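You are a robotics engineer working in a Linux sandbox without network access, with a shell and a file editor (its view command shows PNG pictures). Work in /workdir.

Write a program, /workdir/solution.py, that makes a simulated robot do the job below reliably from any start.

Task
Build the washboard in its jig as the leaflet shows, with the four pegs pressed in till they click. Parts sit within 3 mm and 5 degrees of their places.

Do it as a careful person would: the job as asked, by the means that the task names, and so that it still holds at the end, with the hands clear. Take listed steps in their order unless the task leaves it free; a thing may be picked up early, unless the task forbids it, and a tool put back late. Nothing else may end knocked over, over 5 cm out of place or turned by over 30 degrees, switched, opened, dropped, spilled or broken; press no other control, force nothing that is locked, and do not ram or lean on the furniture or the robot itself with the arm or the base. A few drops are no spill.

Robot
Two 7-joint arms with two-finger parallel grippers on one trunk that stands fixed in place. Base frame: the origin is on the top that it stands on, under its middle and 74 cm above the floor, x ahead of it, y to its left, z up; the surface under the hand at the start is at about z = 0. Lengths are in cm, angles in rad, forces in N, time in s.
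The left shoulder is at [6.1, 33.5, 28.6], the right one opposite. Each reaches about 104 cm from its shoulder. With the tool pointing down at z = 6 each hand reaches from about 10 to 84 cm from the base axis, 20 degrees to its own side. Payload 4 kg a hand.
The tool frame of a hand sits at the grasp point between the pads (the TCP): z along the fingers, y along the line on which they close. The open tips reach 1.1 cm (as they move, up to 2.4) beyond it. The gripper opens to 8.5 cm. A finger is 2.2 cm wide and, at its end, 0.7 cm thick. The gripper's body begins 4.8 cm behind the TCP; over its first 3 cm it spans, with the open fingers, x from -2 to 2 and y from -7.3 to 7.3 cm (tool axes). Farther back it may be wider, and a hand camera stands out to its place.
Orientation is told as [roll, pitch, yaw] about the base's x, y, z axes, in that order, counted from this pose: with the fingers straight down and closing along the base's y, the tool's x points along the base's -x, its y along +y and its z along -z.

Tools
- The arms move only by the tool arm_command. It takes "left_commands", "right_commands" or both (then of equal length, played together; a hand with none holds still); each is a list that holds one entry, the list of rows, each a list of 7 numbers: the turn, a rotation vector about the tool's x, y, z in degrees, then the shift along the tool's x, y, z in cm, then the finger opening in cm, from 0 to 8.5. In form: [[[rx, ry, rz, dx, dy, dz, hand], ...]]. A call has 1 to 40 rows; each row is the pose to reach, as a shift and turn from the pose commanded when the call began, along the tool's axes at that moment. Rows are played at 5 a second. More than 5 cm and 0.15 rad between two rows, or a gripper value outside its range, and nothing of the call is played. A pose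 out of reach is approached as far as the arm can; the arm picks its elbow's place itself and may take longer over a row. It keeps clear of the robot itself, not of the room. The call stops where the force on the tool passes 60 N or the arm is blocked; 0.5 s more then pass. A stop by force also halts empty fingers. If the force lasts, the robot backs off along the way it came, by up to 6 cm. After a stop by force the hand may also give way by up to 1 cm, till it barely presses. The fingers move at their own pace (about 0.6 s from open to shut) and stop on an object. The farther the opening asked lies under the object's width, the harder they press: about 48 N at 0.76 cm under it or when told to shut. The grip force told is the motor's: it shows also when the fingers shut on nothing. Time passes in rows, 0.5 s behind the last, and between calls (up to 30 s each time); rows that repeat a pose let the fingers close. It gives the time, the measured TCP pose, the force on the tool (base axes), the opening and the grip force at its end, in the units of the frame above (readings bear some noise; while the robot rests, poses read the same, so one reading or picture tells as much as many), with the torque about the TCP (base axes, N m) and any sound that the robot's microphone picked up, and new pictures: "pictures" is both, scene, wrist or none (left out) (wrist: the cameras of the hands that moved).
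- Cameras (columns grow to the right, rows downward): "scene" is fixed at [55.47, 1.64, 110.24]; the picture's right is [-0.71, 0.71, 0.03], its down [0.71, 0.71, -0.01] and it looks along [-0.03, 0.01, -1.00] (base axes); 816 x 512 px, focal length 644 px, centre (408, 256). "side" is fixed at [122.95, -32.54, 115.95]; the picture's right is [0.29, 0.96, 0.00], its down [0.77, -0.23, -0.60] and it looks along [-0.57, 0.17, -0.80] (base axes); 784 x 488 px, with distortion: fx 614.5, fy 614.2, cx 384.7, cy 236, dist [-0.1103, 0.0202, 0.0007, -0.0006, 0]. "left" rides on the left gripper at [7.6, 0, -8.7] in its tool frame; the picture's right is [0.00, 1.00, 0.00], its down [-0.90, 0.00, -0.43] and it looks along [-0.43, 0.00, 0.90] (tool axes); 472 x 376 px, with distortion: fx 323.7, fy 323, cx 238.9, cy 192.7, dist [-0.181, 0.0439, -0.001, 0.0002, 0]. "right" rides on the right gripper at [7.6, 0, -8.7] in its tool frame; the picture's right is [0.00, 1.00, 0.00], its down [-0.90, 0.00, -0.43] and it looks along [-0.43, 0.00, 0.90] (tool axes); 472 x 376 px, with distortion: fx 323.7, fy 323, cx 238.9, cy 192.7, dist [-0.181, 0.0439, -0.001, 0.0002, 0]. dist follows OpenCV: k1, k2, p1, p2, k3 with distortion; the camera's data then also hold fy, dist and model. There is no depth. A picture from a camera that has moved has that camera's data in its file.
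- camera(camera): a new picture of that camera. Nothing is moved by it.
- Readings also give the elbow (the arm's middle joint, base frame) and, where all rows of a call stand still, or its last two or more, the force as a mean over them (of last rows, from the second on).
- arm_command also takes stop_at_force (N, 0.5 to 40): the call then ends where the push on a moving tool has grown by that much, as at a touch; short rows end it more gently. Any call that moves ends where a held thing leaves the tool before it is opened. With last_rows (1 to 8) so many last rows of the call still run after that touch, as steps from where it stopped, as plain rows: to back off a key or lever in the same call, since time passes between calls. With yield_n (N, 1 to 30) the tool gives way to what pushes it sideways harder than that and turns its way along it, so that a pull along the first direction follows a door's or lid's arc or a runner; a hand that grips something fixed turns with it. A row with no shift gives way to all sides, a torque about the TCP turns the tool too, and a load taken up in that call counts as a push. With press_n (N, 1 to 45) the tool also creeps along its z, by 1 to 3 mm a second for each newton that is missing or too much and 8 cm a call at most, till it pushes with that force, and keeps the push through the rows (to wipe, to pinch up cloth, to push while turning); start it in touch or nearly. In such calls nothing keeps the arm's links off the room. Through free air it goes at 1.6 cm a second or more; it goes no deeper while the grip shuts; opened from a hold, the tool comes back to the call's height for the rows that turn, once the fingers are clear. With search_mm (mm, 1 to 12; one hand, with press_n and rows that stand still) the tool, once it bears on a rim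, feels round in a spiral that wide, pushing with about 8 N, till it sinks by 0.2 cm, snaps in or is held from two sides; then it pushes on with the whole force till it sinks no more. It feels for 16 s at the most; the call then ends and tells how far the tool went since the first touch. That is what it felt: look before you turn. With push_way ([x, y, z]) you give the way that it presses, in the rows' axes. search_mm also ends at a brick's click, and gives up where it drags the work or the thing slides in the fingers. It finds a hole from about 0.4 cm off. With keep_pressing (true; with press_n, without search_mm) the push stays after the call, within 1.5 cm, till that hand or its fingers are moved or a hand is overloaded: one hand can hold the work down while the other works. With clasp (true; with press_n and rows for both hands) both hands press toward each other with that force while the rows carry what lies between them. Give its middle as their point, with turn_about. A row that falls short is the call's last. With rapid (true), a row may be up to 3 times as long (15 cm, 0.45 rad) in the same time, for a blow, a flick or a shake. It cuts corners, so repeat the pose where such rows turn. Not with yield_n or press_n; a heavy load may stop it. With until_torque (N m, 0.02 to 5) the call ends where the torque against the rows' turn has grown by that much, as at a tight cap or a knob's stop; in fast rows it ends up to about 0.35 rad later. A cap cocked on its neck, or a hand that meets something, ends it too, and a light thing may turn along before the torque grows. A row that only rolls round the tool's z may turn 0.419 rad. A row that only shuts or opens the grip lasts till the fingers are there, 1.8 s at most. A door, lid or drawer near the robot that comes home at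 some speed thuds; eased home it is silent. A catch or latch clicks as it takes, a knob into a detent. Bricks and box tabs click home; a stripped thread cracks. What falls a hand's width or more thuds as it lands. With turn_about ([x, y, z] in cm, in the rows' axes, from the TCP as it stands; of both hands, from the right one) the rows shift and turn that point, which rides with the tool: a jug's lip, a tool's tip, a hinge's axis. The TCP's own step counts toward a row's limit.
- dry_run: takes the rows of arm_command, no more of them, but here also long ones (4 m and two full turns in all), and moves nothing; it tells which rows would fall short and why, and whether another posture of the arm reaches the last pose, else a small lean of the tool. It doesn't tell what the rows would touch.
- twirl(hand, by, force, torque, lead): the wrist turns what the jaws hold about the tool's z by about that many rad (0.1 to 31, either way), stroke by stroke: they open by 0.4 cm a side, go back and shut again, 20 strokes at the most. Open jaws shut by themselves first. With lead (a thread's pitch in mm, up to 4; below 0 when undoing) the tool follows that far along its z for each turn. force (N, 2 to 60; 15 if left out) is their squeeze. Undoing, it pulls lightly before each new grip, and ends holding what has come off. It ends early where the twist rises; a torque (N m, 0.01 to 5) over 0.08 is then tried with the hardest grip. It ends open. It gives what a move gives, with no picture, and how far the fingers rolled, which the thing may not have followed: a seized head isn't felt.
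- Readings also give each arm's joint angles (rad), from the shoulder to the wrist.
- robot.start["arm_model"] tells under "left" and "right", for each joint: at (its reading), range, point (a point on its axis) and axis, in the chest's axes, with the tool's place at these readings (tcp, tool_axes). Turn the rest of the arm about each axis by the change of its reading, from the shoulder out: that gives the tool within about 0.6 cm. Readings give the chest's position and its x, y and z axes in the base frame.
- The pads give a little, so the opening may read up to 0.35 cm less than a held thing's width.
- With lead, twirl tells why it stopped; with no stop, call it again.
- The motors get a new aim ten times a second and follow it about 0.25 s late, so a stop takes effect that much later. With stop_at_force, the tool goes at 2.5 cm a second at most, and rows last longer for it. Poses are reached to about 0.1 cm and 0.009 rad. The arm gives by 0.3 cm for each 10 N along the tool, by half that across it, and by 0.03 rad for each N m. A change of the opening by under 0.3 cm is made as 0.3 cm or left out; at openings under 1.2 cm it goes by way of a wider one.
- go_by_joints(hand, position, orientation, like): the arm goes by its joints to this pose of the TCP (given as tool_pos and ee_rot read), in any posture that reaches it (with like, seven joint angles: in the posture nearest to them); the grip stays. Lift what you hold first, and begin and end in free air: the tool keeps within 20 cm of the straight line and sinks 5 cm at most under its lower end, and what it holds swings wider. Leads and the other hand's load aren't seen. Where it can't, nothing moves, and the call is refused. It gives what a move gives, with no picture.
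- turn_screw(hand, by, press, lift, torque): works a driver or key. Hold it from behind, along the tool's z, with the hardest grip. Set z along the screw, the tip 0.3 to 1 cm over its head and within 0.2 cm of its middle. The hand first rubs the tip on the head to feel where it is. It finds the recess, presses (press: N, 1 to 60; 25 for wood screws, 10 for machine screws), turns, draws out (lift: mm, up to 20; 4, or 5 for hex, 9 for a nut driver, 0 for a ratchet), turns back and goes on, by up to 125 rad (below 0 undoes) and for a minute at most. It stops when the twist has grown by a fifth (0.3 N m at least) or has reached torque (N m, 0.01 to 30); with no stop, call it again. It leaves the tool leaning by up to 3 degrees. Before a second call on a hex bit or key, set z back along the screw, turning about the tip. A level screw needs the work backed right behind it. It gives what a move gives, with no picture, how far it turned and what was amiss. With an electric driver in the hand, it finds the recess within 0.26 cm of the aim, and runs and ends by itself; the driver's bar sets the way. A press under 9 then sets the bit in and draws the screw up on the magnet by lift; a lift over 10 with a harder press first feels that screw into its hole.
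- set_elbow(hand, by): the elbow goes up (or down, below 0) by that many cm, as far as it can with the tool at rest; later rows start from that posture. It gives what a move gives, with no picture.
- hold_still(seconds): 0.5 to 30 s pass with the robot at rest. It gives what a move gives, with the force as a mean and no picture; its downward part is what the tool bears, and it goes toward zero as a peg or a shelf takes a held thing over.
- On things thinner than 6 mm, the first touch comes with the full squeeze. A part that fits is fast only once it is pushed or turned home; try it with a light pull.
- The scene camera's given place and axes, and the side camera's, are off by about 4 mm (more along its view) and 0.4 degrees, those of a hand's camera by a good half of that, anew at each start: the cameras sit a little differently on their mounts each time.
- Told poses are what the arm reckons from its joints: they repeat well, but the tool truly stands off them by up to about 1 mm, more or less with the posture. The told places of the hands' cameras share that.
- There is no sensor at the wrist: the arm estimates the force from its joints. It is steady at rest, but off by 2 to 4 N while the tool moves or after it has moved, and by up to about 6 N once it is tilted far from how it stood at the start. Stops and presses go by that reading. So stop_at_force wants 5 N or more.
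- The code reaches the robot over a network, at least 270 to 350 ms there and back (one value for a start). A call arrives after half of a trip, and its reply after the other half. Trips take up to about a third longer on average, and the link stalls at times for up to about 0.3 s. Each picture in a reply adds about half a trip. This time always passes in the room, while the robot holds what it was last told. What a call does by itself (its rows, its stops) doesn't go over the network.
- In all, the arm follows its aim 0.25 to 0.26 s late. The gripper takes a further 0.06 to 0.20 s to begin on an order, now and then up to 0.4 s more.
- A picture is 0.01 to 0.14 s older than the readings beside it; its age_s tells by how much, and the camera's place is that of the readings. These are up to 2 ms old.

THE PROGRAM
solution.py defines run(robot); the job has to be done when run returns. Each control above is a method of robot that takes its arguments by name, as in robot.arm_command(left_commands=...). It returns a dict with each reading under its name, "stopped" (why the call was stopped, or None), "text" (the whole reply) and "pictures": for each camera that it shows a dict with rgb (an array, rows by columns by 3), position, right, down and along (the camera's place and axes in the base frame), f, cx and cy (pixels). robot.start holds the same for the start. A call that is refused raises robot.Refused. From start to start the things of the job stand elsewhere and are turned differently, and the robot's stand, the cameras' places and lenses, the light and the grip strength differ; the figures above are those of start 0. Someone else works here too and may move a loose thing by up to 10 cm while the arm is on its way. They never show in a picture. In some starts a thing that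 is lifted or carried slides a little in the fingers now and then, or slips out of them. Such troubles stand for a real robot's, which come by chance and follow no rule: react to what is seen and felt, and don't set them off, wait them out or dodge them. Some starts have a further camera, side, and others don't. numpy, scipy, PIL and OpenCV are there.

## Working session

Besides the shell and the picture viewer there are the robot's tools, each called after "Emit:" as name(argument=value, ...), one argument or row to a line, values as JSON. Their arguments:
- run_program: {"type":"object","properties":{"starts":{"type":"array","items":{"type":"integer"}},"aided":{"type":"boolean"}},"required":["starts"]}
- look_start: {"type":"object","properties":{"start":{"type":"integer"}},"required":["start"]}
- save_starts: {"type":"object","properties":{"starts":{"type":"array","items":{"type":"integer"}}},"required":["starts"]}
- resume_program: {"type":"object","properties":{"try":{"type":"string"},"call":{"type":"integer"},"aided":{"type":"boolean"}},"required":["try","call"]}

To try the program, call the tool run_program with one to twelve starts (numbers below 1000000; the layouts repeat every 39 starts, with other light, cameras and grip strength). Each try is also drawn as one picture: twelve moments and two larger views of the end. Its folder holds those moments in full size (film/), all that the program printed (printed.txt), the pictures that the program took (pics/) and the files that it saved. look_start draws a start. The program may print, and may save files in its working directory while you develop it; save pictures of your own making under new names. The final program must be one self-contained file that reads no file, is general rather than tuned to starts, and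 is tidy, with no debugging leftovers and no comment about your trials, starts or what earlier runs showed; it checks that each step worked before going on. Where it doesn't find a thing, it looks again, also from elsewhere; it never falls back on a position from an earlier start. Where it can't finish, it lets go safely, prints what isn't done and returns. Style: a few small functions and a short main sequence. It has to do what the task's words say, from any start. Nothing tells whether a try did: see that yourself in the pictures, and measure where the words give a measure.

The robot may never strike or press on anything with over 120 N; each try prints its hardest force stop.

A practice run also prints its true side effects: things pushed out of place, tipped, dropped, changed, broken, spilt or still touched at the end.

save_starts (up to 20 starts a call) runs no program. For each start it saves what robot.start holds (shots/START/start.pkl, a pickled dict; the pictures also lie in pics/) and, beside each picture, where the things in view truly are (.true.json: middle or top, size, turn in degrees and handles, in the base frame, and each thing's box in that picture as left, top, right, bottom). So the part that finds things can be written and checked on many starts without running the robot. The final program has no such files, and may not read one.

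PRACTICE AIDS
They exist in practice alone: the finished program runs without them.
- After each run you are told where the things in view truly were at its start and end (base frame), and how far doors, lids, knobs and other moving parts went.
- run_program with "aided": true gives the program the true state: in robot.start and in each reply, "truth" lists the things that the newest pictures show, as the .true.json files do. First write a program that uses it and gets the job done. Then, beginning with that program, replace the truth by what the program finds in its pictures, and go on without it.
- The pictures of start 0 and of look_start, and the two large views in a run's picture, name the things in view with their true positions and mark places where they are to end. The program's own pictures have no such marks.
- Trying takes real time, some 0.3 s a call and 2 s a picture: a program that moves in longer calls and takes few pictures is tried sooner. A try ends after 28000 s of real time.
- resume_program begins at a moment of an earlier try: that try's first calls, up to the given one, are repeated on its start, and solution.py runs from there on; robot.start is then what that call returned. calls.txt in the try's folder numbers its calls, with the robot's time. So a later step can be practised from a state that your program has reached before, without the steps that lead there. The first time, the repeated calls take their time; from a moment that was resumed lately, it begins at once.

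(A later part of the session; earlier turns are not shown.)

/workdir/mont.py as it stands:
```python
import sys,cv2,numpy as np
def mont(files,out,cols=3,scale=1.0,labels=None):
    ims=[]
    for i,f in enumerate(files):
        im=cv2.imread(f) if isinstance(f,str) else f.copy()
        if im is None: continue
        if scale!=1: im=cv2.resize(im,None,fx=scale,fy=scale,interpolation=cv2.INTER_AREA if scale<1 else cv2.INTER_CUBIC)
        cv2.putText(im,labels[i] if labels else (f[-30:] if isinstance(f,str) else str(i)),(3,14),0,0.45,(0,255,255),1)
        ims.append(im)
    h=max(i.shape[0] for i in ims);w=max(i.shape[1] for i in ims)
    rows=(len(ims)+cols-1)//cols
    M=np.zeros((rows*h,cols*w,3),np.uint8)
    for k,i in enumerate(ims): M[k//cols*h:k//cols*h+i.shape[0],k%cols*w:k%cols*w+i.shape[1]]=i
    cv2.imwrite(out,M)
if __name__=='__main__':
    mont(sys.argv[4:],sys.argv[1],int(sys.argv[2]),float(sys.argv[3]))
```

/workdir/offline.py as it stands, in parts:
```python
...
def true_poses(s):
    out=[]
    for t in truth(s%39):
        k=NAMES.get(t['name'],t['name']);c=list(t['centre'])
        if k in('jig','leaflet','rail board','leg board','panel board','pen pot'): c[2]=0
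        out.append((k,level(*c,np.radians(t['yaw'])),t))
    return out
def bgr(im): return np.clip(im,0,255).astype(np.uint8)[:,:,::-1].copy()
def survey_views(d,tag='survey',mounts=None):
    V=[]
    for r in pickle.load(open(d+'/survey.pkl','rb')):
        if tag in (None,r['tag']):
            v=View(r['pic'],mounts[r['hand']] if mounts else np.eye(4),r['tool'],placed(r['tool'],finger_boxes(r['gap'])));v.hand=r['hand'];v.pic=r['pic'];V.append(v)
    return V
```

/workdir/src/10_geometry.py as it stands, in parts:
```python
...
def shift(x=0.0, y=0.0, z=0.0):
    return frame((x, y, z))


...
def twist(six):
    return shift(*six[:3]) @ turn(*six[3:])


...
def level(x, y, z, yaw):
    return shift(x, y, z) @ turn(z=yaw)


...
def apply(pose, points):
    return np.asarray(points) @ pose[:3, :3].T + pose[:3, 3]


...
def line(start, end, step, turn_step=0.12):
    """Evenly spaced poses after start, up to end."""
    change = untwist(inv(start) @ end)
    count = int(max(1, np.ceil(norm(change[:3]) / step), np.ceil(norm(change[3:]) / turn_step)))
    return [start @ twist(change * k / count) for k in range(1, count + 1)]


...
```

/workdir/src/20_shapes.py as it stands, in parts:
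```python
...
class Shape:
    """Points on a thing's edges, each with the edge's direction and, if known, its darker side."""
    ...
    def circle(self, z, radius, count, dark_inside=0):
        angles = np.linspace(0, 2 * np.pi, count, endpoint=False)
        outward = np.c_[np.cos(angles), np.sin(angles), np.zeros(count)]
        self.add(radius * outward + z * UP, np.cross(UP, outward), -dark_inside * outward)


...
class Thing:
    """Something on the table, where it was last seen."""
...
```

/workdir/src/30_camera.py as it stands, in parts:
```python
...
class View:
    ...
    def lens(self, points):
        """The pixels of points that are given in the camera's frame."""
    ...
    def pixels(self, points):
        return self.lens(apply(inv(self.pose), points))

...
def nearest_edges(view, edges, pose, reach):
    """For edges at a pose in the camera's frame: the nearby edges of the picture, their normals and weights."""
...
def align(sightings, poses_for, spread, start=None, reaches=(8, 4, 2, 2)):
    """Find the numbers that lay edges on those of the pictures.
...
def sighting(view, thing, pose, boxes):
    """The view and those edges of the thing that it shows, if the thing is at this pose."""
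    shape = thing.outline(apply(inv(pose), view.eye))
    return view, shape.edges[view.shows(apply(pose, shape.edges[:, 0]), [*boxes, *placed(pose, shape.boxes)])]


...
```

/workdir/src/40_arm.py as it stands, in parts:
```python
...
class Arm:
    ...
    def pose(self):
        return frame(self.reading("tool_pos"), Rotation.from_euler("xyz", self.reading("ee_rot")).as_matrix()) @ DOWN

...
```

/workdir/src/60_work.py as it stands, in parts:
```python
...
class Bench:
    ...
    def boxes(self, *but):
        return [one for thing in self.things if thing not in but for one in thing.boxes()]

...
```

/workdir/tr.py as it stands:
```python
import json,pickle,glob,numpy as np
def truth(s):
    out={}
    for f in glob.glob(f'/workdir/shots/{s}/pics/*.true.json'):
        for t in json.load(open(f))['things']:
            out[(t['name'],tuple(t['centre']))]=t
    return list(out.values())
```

View /workdir/v/a.png

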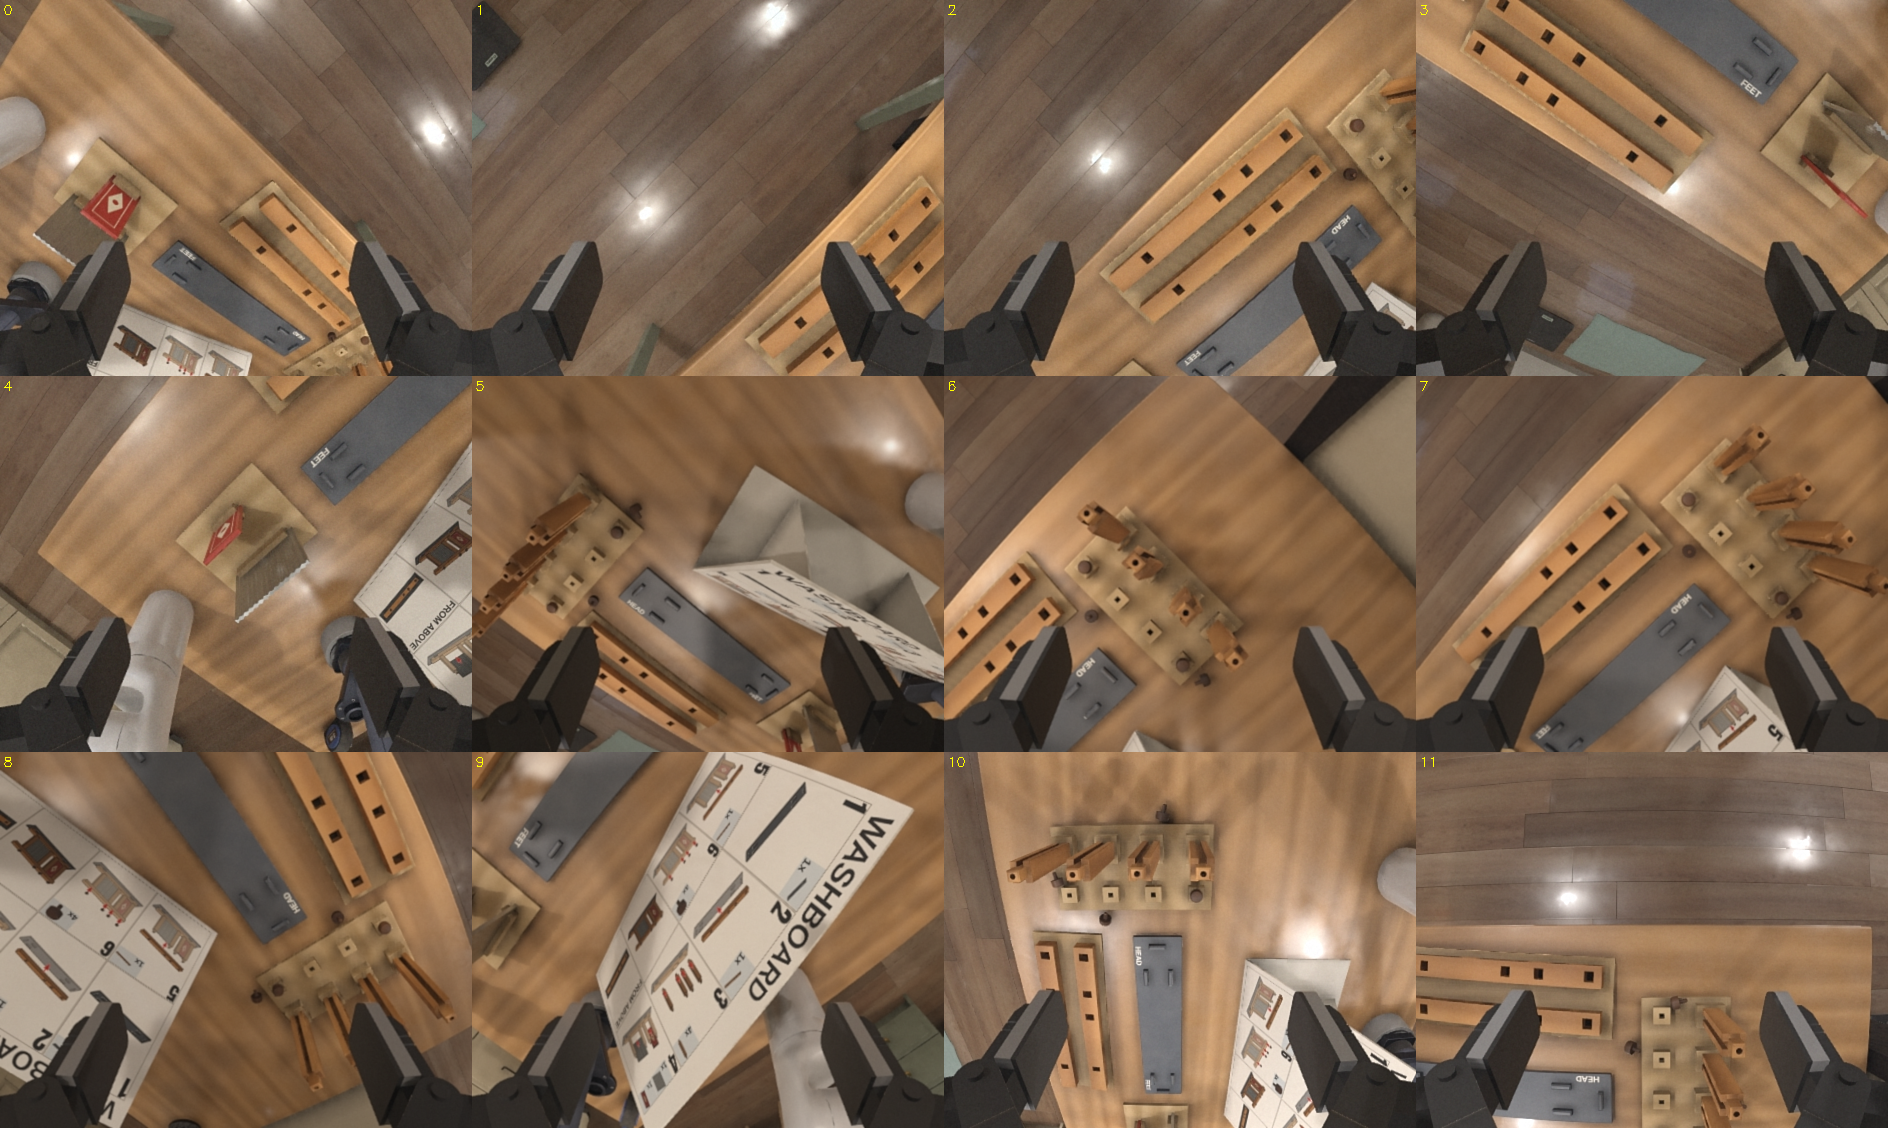

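```bash
cd /workdir && cat >> offline.py <<'EOF'
def calib(views,things,others=[],verbose=False):
    x=np.zeros(6+3*len(things))
    def poses(x): return [t.pose@level(*x[6+3*k:8+3*k],0,x[8+3*k]) for k,t in enumerate(things)]
    for reaches in ((6,4),(3,2),(2,2)):
        P=poses(x)
        for v in views: v.pose=v.told@twist(x[:6])
        items=[(v,k,sighting(v,t,P[k],[b for o in things+others if o is not t for b in o.boxes()])) for v in views for k,t in enumerate(things)]
        items=[i for i in items if len(i[2][1])>10]
        def pf(x):
            M=twist(x[:6]);P=poses(x)
            return [inv(v.told@M)@P[k] for v,k,_ in items]
        x,sup=align([i[2] for i in items],pf,[.25]*3+[.005]*3+[.3,.3,.03]*len(things),x,reaches)
    return x,sup
EOF
python3 - <<'EOF'
from offline import *
for s in (0,3,5,11,17,23):
    d=f'runs/014_start{s}';T=[Thing(k,p) for k,p,t in true_poses(s) if k in('jig','leg','rail')]
    for h in('left','right'):
        for tag in('survey','close',None):
            V=[v for v in survey_views(d,tag) if v.hand==h];t0=time.time()
            x,sup=calib(V,T)
            M=twist(x[:6]);p=apply(M,[[0,2,10],[0,0,20]])-[[0,2,10],[0,0,20]]
            print(s,h[0],str(tag)[:4],x[:3],x[3:6]*1000,'at10',p[0],'at20',p[1],'sup %.2f'%sup[:6].min(),'jig',x[6:8],'%.1fs'%(time.time()-t0))
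EOF
```

```text
0 l surv [ 0.15 -0.02 -0.14] [ 0.17 -2.68  0.65] at10 [ 0.12 -0.02 -0.14] at20 [ 0.09 -0.02 -0.14] sup 0.85 jig [-0.12 -0.14] 0.3s
0 l clos [ 0.01  0.02 -0.18] [ 1.34 -0.19  0.97] at10 [ 0.01  0.   -0.18] at20 [ 0.01 -0.01 -0.18] sup 0.82 jig [-0.17 -0.16] 0.3s
0 l None [ 0.03 -0.01 -0.17] [ 0.54 -0.62  0.84] at10 [ 0.02 -0.01 -0.17] at20 [ 0.01 -0.02 -0.17] sup 0.83 jig [-0.15 -0.16] 0.5s
0 r surv [ 0.11  0.07 -0.08] [-3.62 -4.31  0.13] at10 [ 0.07  0.11 -0.09] at20 [ 0.03  0.15 -0.08] sup 0.80 jig [-0.47 -0.15] 0.5s
0 r clos [ 0.12  0.07 -0.22] [-4.64 -3.61 -1.81] at10 [ 0.09  0.11 -0.23] at20 [ 0.05  0.16 -0.22] sup 0.80 jig [-0.09 -0.11] 0.2s
0 r None [ 0.13  0.09 -0.1 ] [-3.46 -4.55  0.21] at10 [ 0.09  0.12 -0.11] at20 [ 0.04  0.16 -0.1 ] sup 0.81 jig [-0.17 -0.15] 0.7s
3 l surv [ 0.18  0.2  -0.16] [-0.65 -4.62 -0.81] at10 [ 0.13  0.2  -0.16] at20 [ 0.09  0.21 -0.16] sup 0.81 jig [0.08 0.04] 0.2s
3 l clos [ 0.13  0.12 -0.14] [-2.55 -4.02 -2.03] at10 [ 0.09  0.15 -0.15] at20 [ 0.05  0.17 -0.14] sup 0.86 jig [ 0.07 -0.04] 0.2s
3 l None [ 0.12  0.15 -0.14] [-1.47 -3.52 -2.54] at10 [ 0.09  0.17 -0.14] at20 [ 0.05  0.18 -0.14] sup 0.82 jig [ 0.07 -0.03] 0.5s
3 r surv [ 0.03 -0.21 -0.07] [-3.02 -0.55 -0.74] at10 [ 0.03 -0.18 -0.07] at20 [ 0.02 -0.15 -0.07] sup 0.81 jig [-0.45 -0.08] 0.4s
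3 r clos [-0.03 -0.2  -0.14] [-3.57 -0.3  -0.89] at10 [-0.03 -0.17 -0.15] at20 [-0.03 -0.13 -0.14] sup 0.84 jig [ 0.03 -0.04] 0.2s
3 r None [-0.07 -0.18 -0.11] [-2.81  1.3  -1.35] at10 [-0.05 -0.16 -0.11] at20 [-0.04 -0.13 -0.11] sup 0.83 jig [ 0.04 -0.06] 0.7s
5 l surv [0.19 0.05 0.11] [-1.3  -4.   -0.22] at10 [0.15 0.06 0.11] at20 [0.11 0.08 0.11] sup 0.83 jig [0.02 0.06] 0.3s
5 l clos [0.07 0.03 0.11] [-1.67 -2.35 -2.02] at10 [0.05 0.05 0.1 ] at20 [0.02 0.07 0.11] sup 0.79 jig [0.   0.01] 0.3s
5 l None [0.07 0.05 0.15] [-0.95 -2.2  -2.13] at10 [0.05 0.06 0.15] at20 [0.02 0.07 0.15] sup 0.82 jig [ 0.01 -0.01] 0.5s
5 r surv [-0.03 -0.29  0.28] [-5.2   1.77 -1.32] at10 [-0.01 -0.24  0.27] at20 [ 0.   -0.19  0.28] sup 0.77 jig [-0.    0.09] 0.4s
5 r clos [ 0.05 -0.32  0.25] [-6.54  0.43 -1.12] at10 [ 0.05 -0.26  0.24] at20 [ 0.06 -0.19  0.25] sup 0.80 jig [-0.01  0.05] 0.3s
5 r None [ 0.04 -0.28  0.26] [-4.94  0.33  0.55] at10 [ 0.04 -0.23  0.25] at20 [ 0.05 -0.18  0.26] sup 0.81 jig [-0.02  0.06] 0.7s
11 l surv [-0.07 -0.19  0.09] [-2.2   1.4   1.29] at10 [-0.06 -0.16  0.09] at20 [-0.05 -0.14  0.09] sup 0.85 jig [-0.    0.19] 0.2s
11 l clos [-0.12 -0.09  0.13] [-0.64  3.06 -0.78] at10 [-0.09 -0.09  0.13] at20 [-0.06 -0.08  0.13] sup 0.79 jig [0.02 0.23] 0.2s
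11 l None [-0.14 -0.07  0.12] [-0.05  2.84  3.98] at10 [-0.12 -0.07  0.12] at20 [-0.09 -0.07  0.12] sup 0.87 jig [-0.02  0.15] 0.5s
11 r surv [ 0.08 -0.03 -0.12] [-3.48  4.88  2.7 ] at10 [ 0.13  0.01 -0.13] at20 [ 0.18  0.04 -0.12] sup 0.85 jig [-0.05  0.14] 0.4s
11 r clos [ 0.11  0.03 -0.18] [-3.06  2.76  3.97] at10 [ 0.13  0.06 -0.18] at20 [ 0.17  0.09 -0.18] sup 0.80 jig [-0.    0.11] 0.2s
11 r None [ 0.05  0.07 -0.15] [-1.66  5.27  0.77] at10 [ 0.1   0.08 -0.15] at20 [ 0.16  0.1  -0.15] sup 0.84 jig [-0.01  0.1 ] 0.7s
17 l surv [ 0.23 -0.03 -0.25] [ 0.78 -2.39  4.17] at10 [ 0.2  -0.04 -0.25] at20 [ 0.18 -0.05 -0.25] sup 0.74 jig [-0.04  0.06] 0.2s
17 l clos [ 0.02 -0.06 -0.2 ] [-0.47  2.33  1.25] at10 [ 0.04 -0.06 -0.21] at20 [ 0.07 -0.05 -0.2 ] sup 0.80 jig [-0.07  0.02] 0.2s
17 l None [ 0.06  0.   -0.21] [1.67 0.66 4.23] at10 [ 0.06 -0.01 -0.2 ] at20 [ 0.07 -0.03 -0.21] sup 0.81 jig [-0.03  0.04] 0.5s
17 r surv [0.29 0.16 0.22] [-0.81 -2.57 -3.26] at10 [0.27 0.17 0.22] at20 [0.24 0.18 0.22] sup 0.88 jig [-0.38  0.15] 0.4s
17 r clos [0.25 0.14 0.16] [-1.88 -1.99 -2.51] at10 [0.24 0.16 0.16] at20 [0.21 0.18 0.16] sup 0.82 jig [0.01 0.02] 0.2s
17 r None [0.27 0.17 0.21] [-0.63 -2.12 -2.48] at10 [0.25 0.17 0.21] at20 [0.22 0.18 0.21] sup 0.86 jig [0.04 0.1 ] 0.7s
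23 l surv [ 0.08 -0.35 -0.46] [-0.27 -0.87 -0.92] at10 [ 0.08 -0.35 -0.47] at20 [ 0.07 -0.34 -0.46] sup 0.76 jig [0.   0.02] 0.3s
23 l clos [ 0.05 -0.34 -0.53] [-0.57 -0.02 -0.59] at10 [ 0.05 -0.33 -0.53] at20 [ 0.05 -0.33 -0.53] sup 0.84 jig [0.03 0.04] 0.2s
23 l None [ 0.07 -0.31 -0.5 ] [ 0.56 -0.69  0.07] at10 [ 0.07 -0.31 -0.5 ] at20 [ 0.06 -0.32 -0.5 ] sup 0.82 jig [0.03 0.03] 0.5s
23 r surv [-0.01 -0.15  0.04] [-7.99  0.63  2.84] at10 [-0.01 -0.07  0.02] at20 [0.   0.01 0.04] sup 0.83 jig [ 0.16 -0.05] 0.4s
23 r clos [ 0.05 -0.1  -0.07] [-8.02 -0.25 -0.27] at10 [ 0.05 -0.02 -0.08] at20 [ 0.04  0.06 -0.07] sup 0.81 jig [ 0.1  -0.01] 0.2s
23 r None [ 0.05 -0.02 -0.03] [-5.5  -0.69  0.52] at10 [ 0.04  0.03 -0.04] at20 [ 0.04  0.09 -0.03] sup 0.81 jig [ 0.15 -0.02] 0.6s
```

```bash
cd /workdir && python3 - <<'EOF'
from offline import *
ims=[]
for s,h in((3,'left'),(17,'right'),(23,'left')):
    d=f'runs/014_start{s}';T=[Thing(k,p) for k,p,t in true_poses(s) if k in('jig','leg','rail')]
    V=[v for v in survey_views(d,'close') if v.hand==h];x,sup=calib(V,T)
    v=V[0];v.pose=v.told@twist(x[:6]);z=4
    im=cv2.resize(bgr(v.pic['rgb']),None,fx=z,fy=z,interpolation=cv2.INTER_CUBIC)
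    for sd in(-1,1):
        for a,b in (((1.1,4.26,1.1),(1.1,4.26,-2.6)),((1.1,4.96,1.1),(1.1,4.96,-2.6)),((1.1,4.26,1.1),(1.1,4.96,1.1)),((1.1,4.26,1.1),(-1.1,4.26,1.1)),((1.1,4.26,-2.6),(1.1,4.96,-2.6)),((1.1,4.26,-2.6),(-1.1,4.26,-2.6)),((-1.1,4.26,1.1),(-1.1,4.26,-2.6))):
            P=np.linspace(a,b,8)*[1,sd,1]
            for p in v.pixels(apply(v.tool,P)): cv2.circle(im,tuple(((p+.5)*z*16-8).astype(int)),24,(0,255,0),-1,cv2.LINE_AA,4)
    ims+=[np.c_[im[220*z:,20*z:160*z].transpose(0,2,1),im[220*z:,330*z:470*z].transpose(0,2,1)].transpose(0,2,1)]
mont([np.ascontiguousarray(i) for i in ims[:2]],'v/a.png',1,1)
EOF
```

```text
(no output)
```

View /workdir/v/a.png

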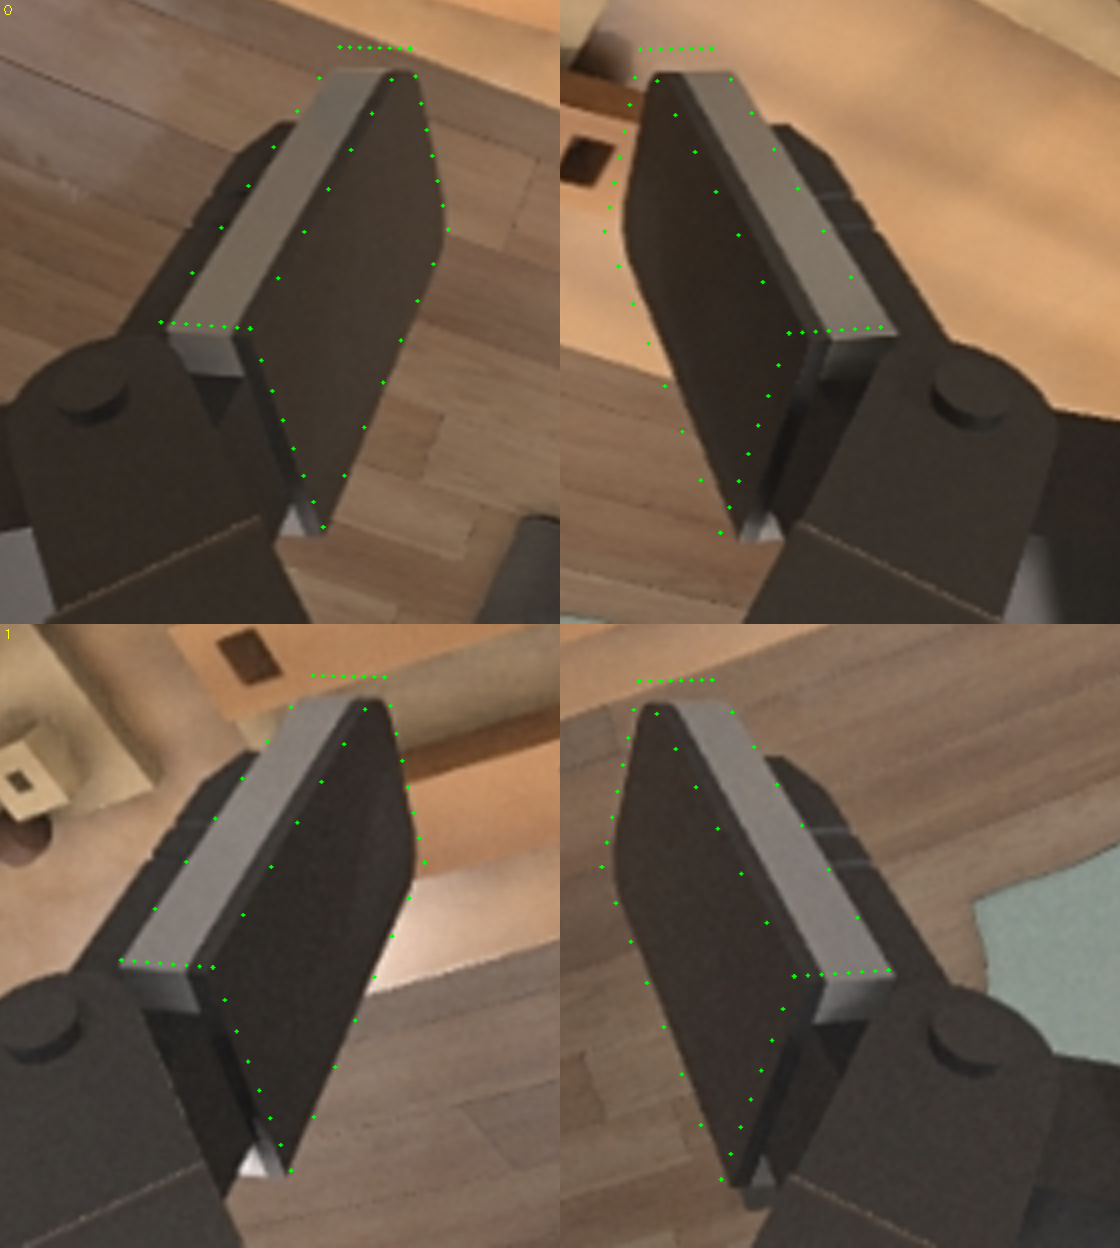

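```bash
cd /workdir && cat > /tmp/padfit.py <<'EOF'
from offline import *
def pad_edges(half=4.26,yi=.12,yo=.74,zr=-2.66,zt=1.1,yf=0.0,xf=1.1):
    sh=Shape()
    for s in(-1,1):
        sh.line((xf,s*(half+yi),-2.5),(xf,s*(half+yi),0.6),12,(0,-s,0))
        sh.line((xf,s*(half+yo),-2.5),(xf,s*(half+yo),-0.2),10,(0,s,0))
        sh.line((xf,s*(half+.2),zr),(xf,s*(half+.7),zr),4)
        sh.line((-xf,s*(half+yf),-2.5),(-xf,s*(half+yf),0.6),12,(0,s,0))
        sh.line((-.7,s*(half+yf),zt),(.6,s*(half+yf),zt),6,(0,0,-1))
    return sh.edges
from scipy.optimize import least_squares
D=[]
for s in (0,3,5,11,17,23):
    d=f'runs/014_start{s}';T=[Thing(k,p) for k,p,t in true_poses(s) if k in('leg','rail')]
    for h in('left','right'):
        V=[v for v in survey_views(d,None) if v.hand==h];x,sup=calib(V,T,[Thing(k,p) for k,p,t in true_poses(s) if k=='jig'])
        M=twist(x[:6]);cam=inv(V[0].tool)@V[0].told;E=pad_edges()
        y,sup=align([(v,E) for v in V],lambda y:[inv(cam@M)@shift(*y)]*len(V),[.2,.2,.2],None,(8,4,3,2))
        print(s,h,y,sup);D.append((V,inv(cam@M),y))
P=np.array([.12,.74,-2.66,1.1,0,1.1])
for it in range(3):
    F=[[nearest_edges(v,pad_edges(4.26,*P),C@shift(*y),3) for v in V] for V,C,y in D]
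    def res(p):
        E=pad_edges(4.26,*p[:6]);out=[]
        for k,((V,C,y),f) in enumerate(zip(D,F)):
            yy=p[6+3*k:9+3*k];px=V[0].lens(apply(C@shift(*yy),E[:,0]))
            out+=[((px-a)*n).sum(1)*w for a,n,w in f]+[yy*100]
        return np.concatenate(out)
    r=least_squares(res,np.r_[P,np.concatenate([y for _,_,y in D])],loss='soft_l1',f_scale=.3)
    P=r.x[:6];Y=r.x[6:].reshape(-1,3);D=[(V,C,y) for (V,C,_),y in zip(D,Y)]
    np.set_printoptions(precision=3);print(P,Y.mean(0),Y.std(0),np.median(abs(r.fun)))
print(Y)
EOF
PYTHONPATH=. python3 /tmp/padfit.py
```

```text
Traceback (most recent call last):
  File "/tmp/padfit.py", line 1, in <module>
    from offline import *
  File "/workdir/offline.py", line 2, in <module>
    import sys,pickle,numpy as np,cv2,glob,os,time
ModuleNotFoundError: No module named 'cv2'
```

```bash
cd /workdir && cp /tmp/padfit.py . && python3 padfit.py
```

```text
0 left [ 0.03  0.03 -0.08] [0.67 0.73 0.99]
0 right [-0.03  0.04 -0.09] [0.67 0.73 0.99]
3 left [ 0.08  0.07 -0.12] [0.67 0.74 0.98]
3 right [-0.01  0.01 -0.08] [0.67 0.74 0.99]
5 left [-0.    0.03 -0.03] [0.66 0.74 0.97]
5 right [ 0.03 -0.08 -0.09] [0.67 0.73 0.98]
11 left [-0.01 -0.05 -0.02] [0.6  0.73 0.74]
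11 right [-0.   -0.03 -0.06] [0.67 0.74 0.98]
17 left [ 0.06 -0.01 -0.11] [0.67 0.75 1.  ]
17 right [ 0.06  0.03 -0.04] [0.67 0.74 0.97]
23 left [ 0.09  0.05 -0.08] [0.67 0.74 0.99]
23 right [ 0.04  0.05 -0.05] [0.67 0.74 1.  ]
[ 0.13   0.637 -2.738  1.06   0.015  1.124] [-0.003  0.014  0.008] [0.039 0.044 0.028] 0.07433359886275495
[ 0.128  0.636 -2.74   1.063  0.016  1.126] [-0.003  0.014  0.009] [0.04  0.044 0.028] 0.06929827861231588
[ 0.129  0.637 -2.739  1.061  0.015  1.125] [-0.003  0.014  0.008] [0.04  0.044 0.029] 0.0693091101185152
[[ 0.001  0.038 -0.001]
 [-0.065  0.037 -0.008]
 [ 0.049  0.074 -0.032]
 [-0.038  0.016 -0.003]
 [-0.033  0.032  0.047]
 [-0.001 -0.077 -0.012]
 [-0.048 -0.05   0.055]
 [-0.031 -0.031  0.019]
 [ 0.035 -0.005 -0.035]
 [ 0.028  0.023  0.039]
 [ 0.065  0.048 -0.   ]
 [ 0.005  0.058  0.033]]
```

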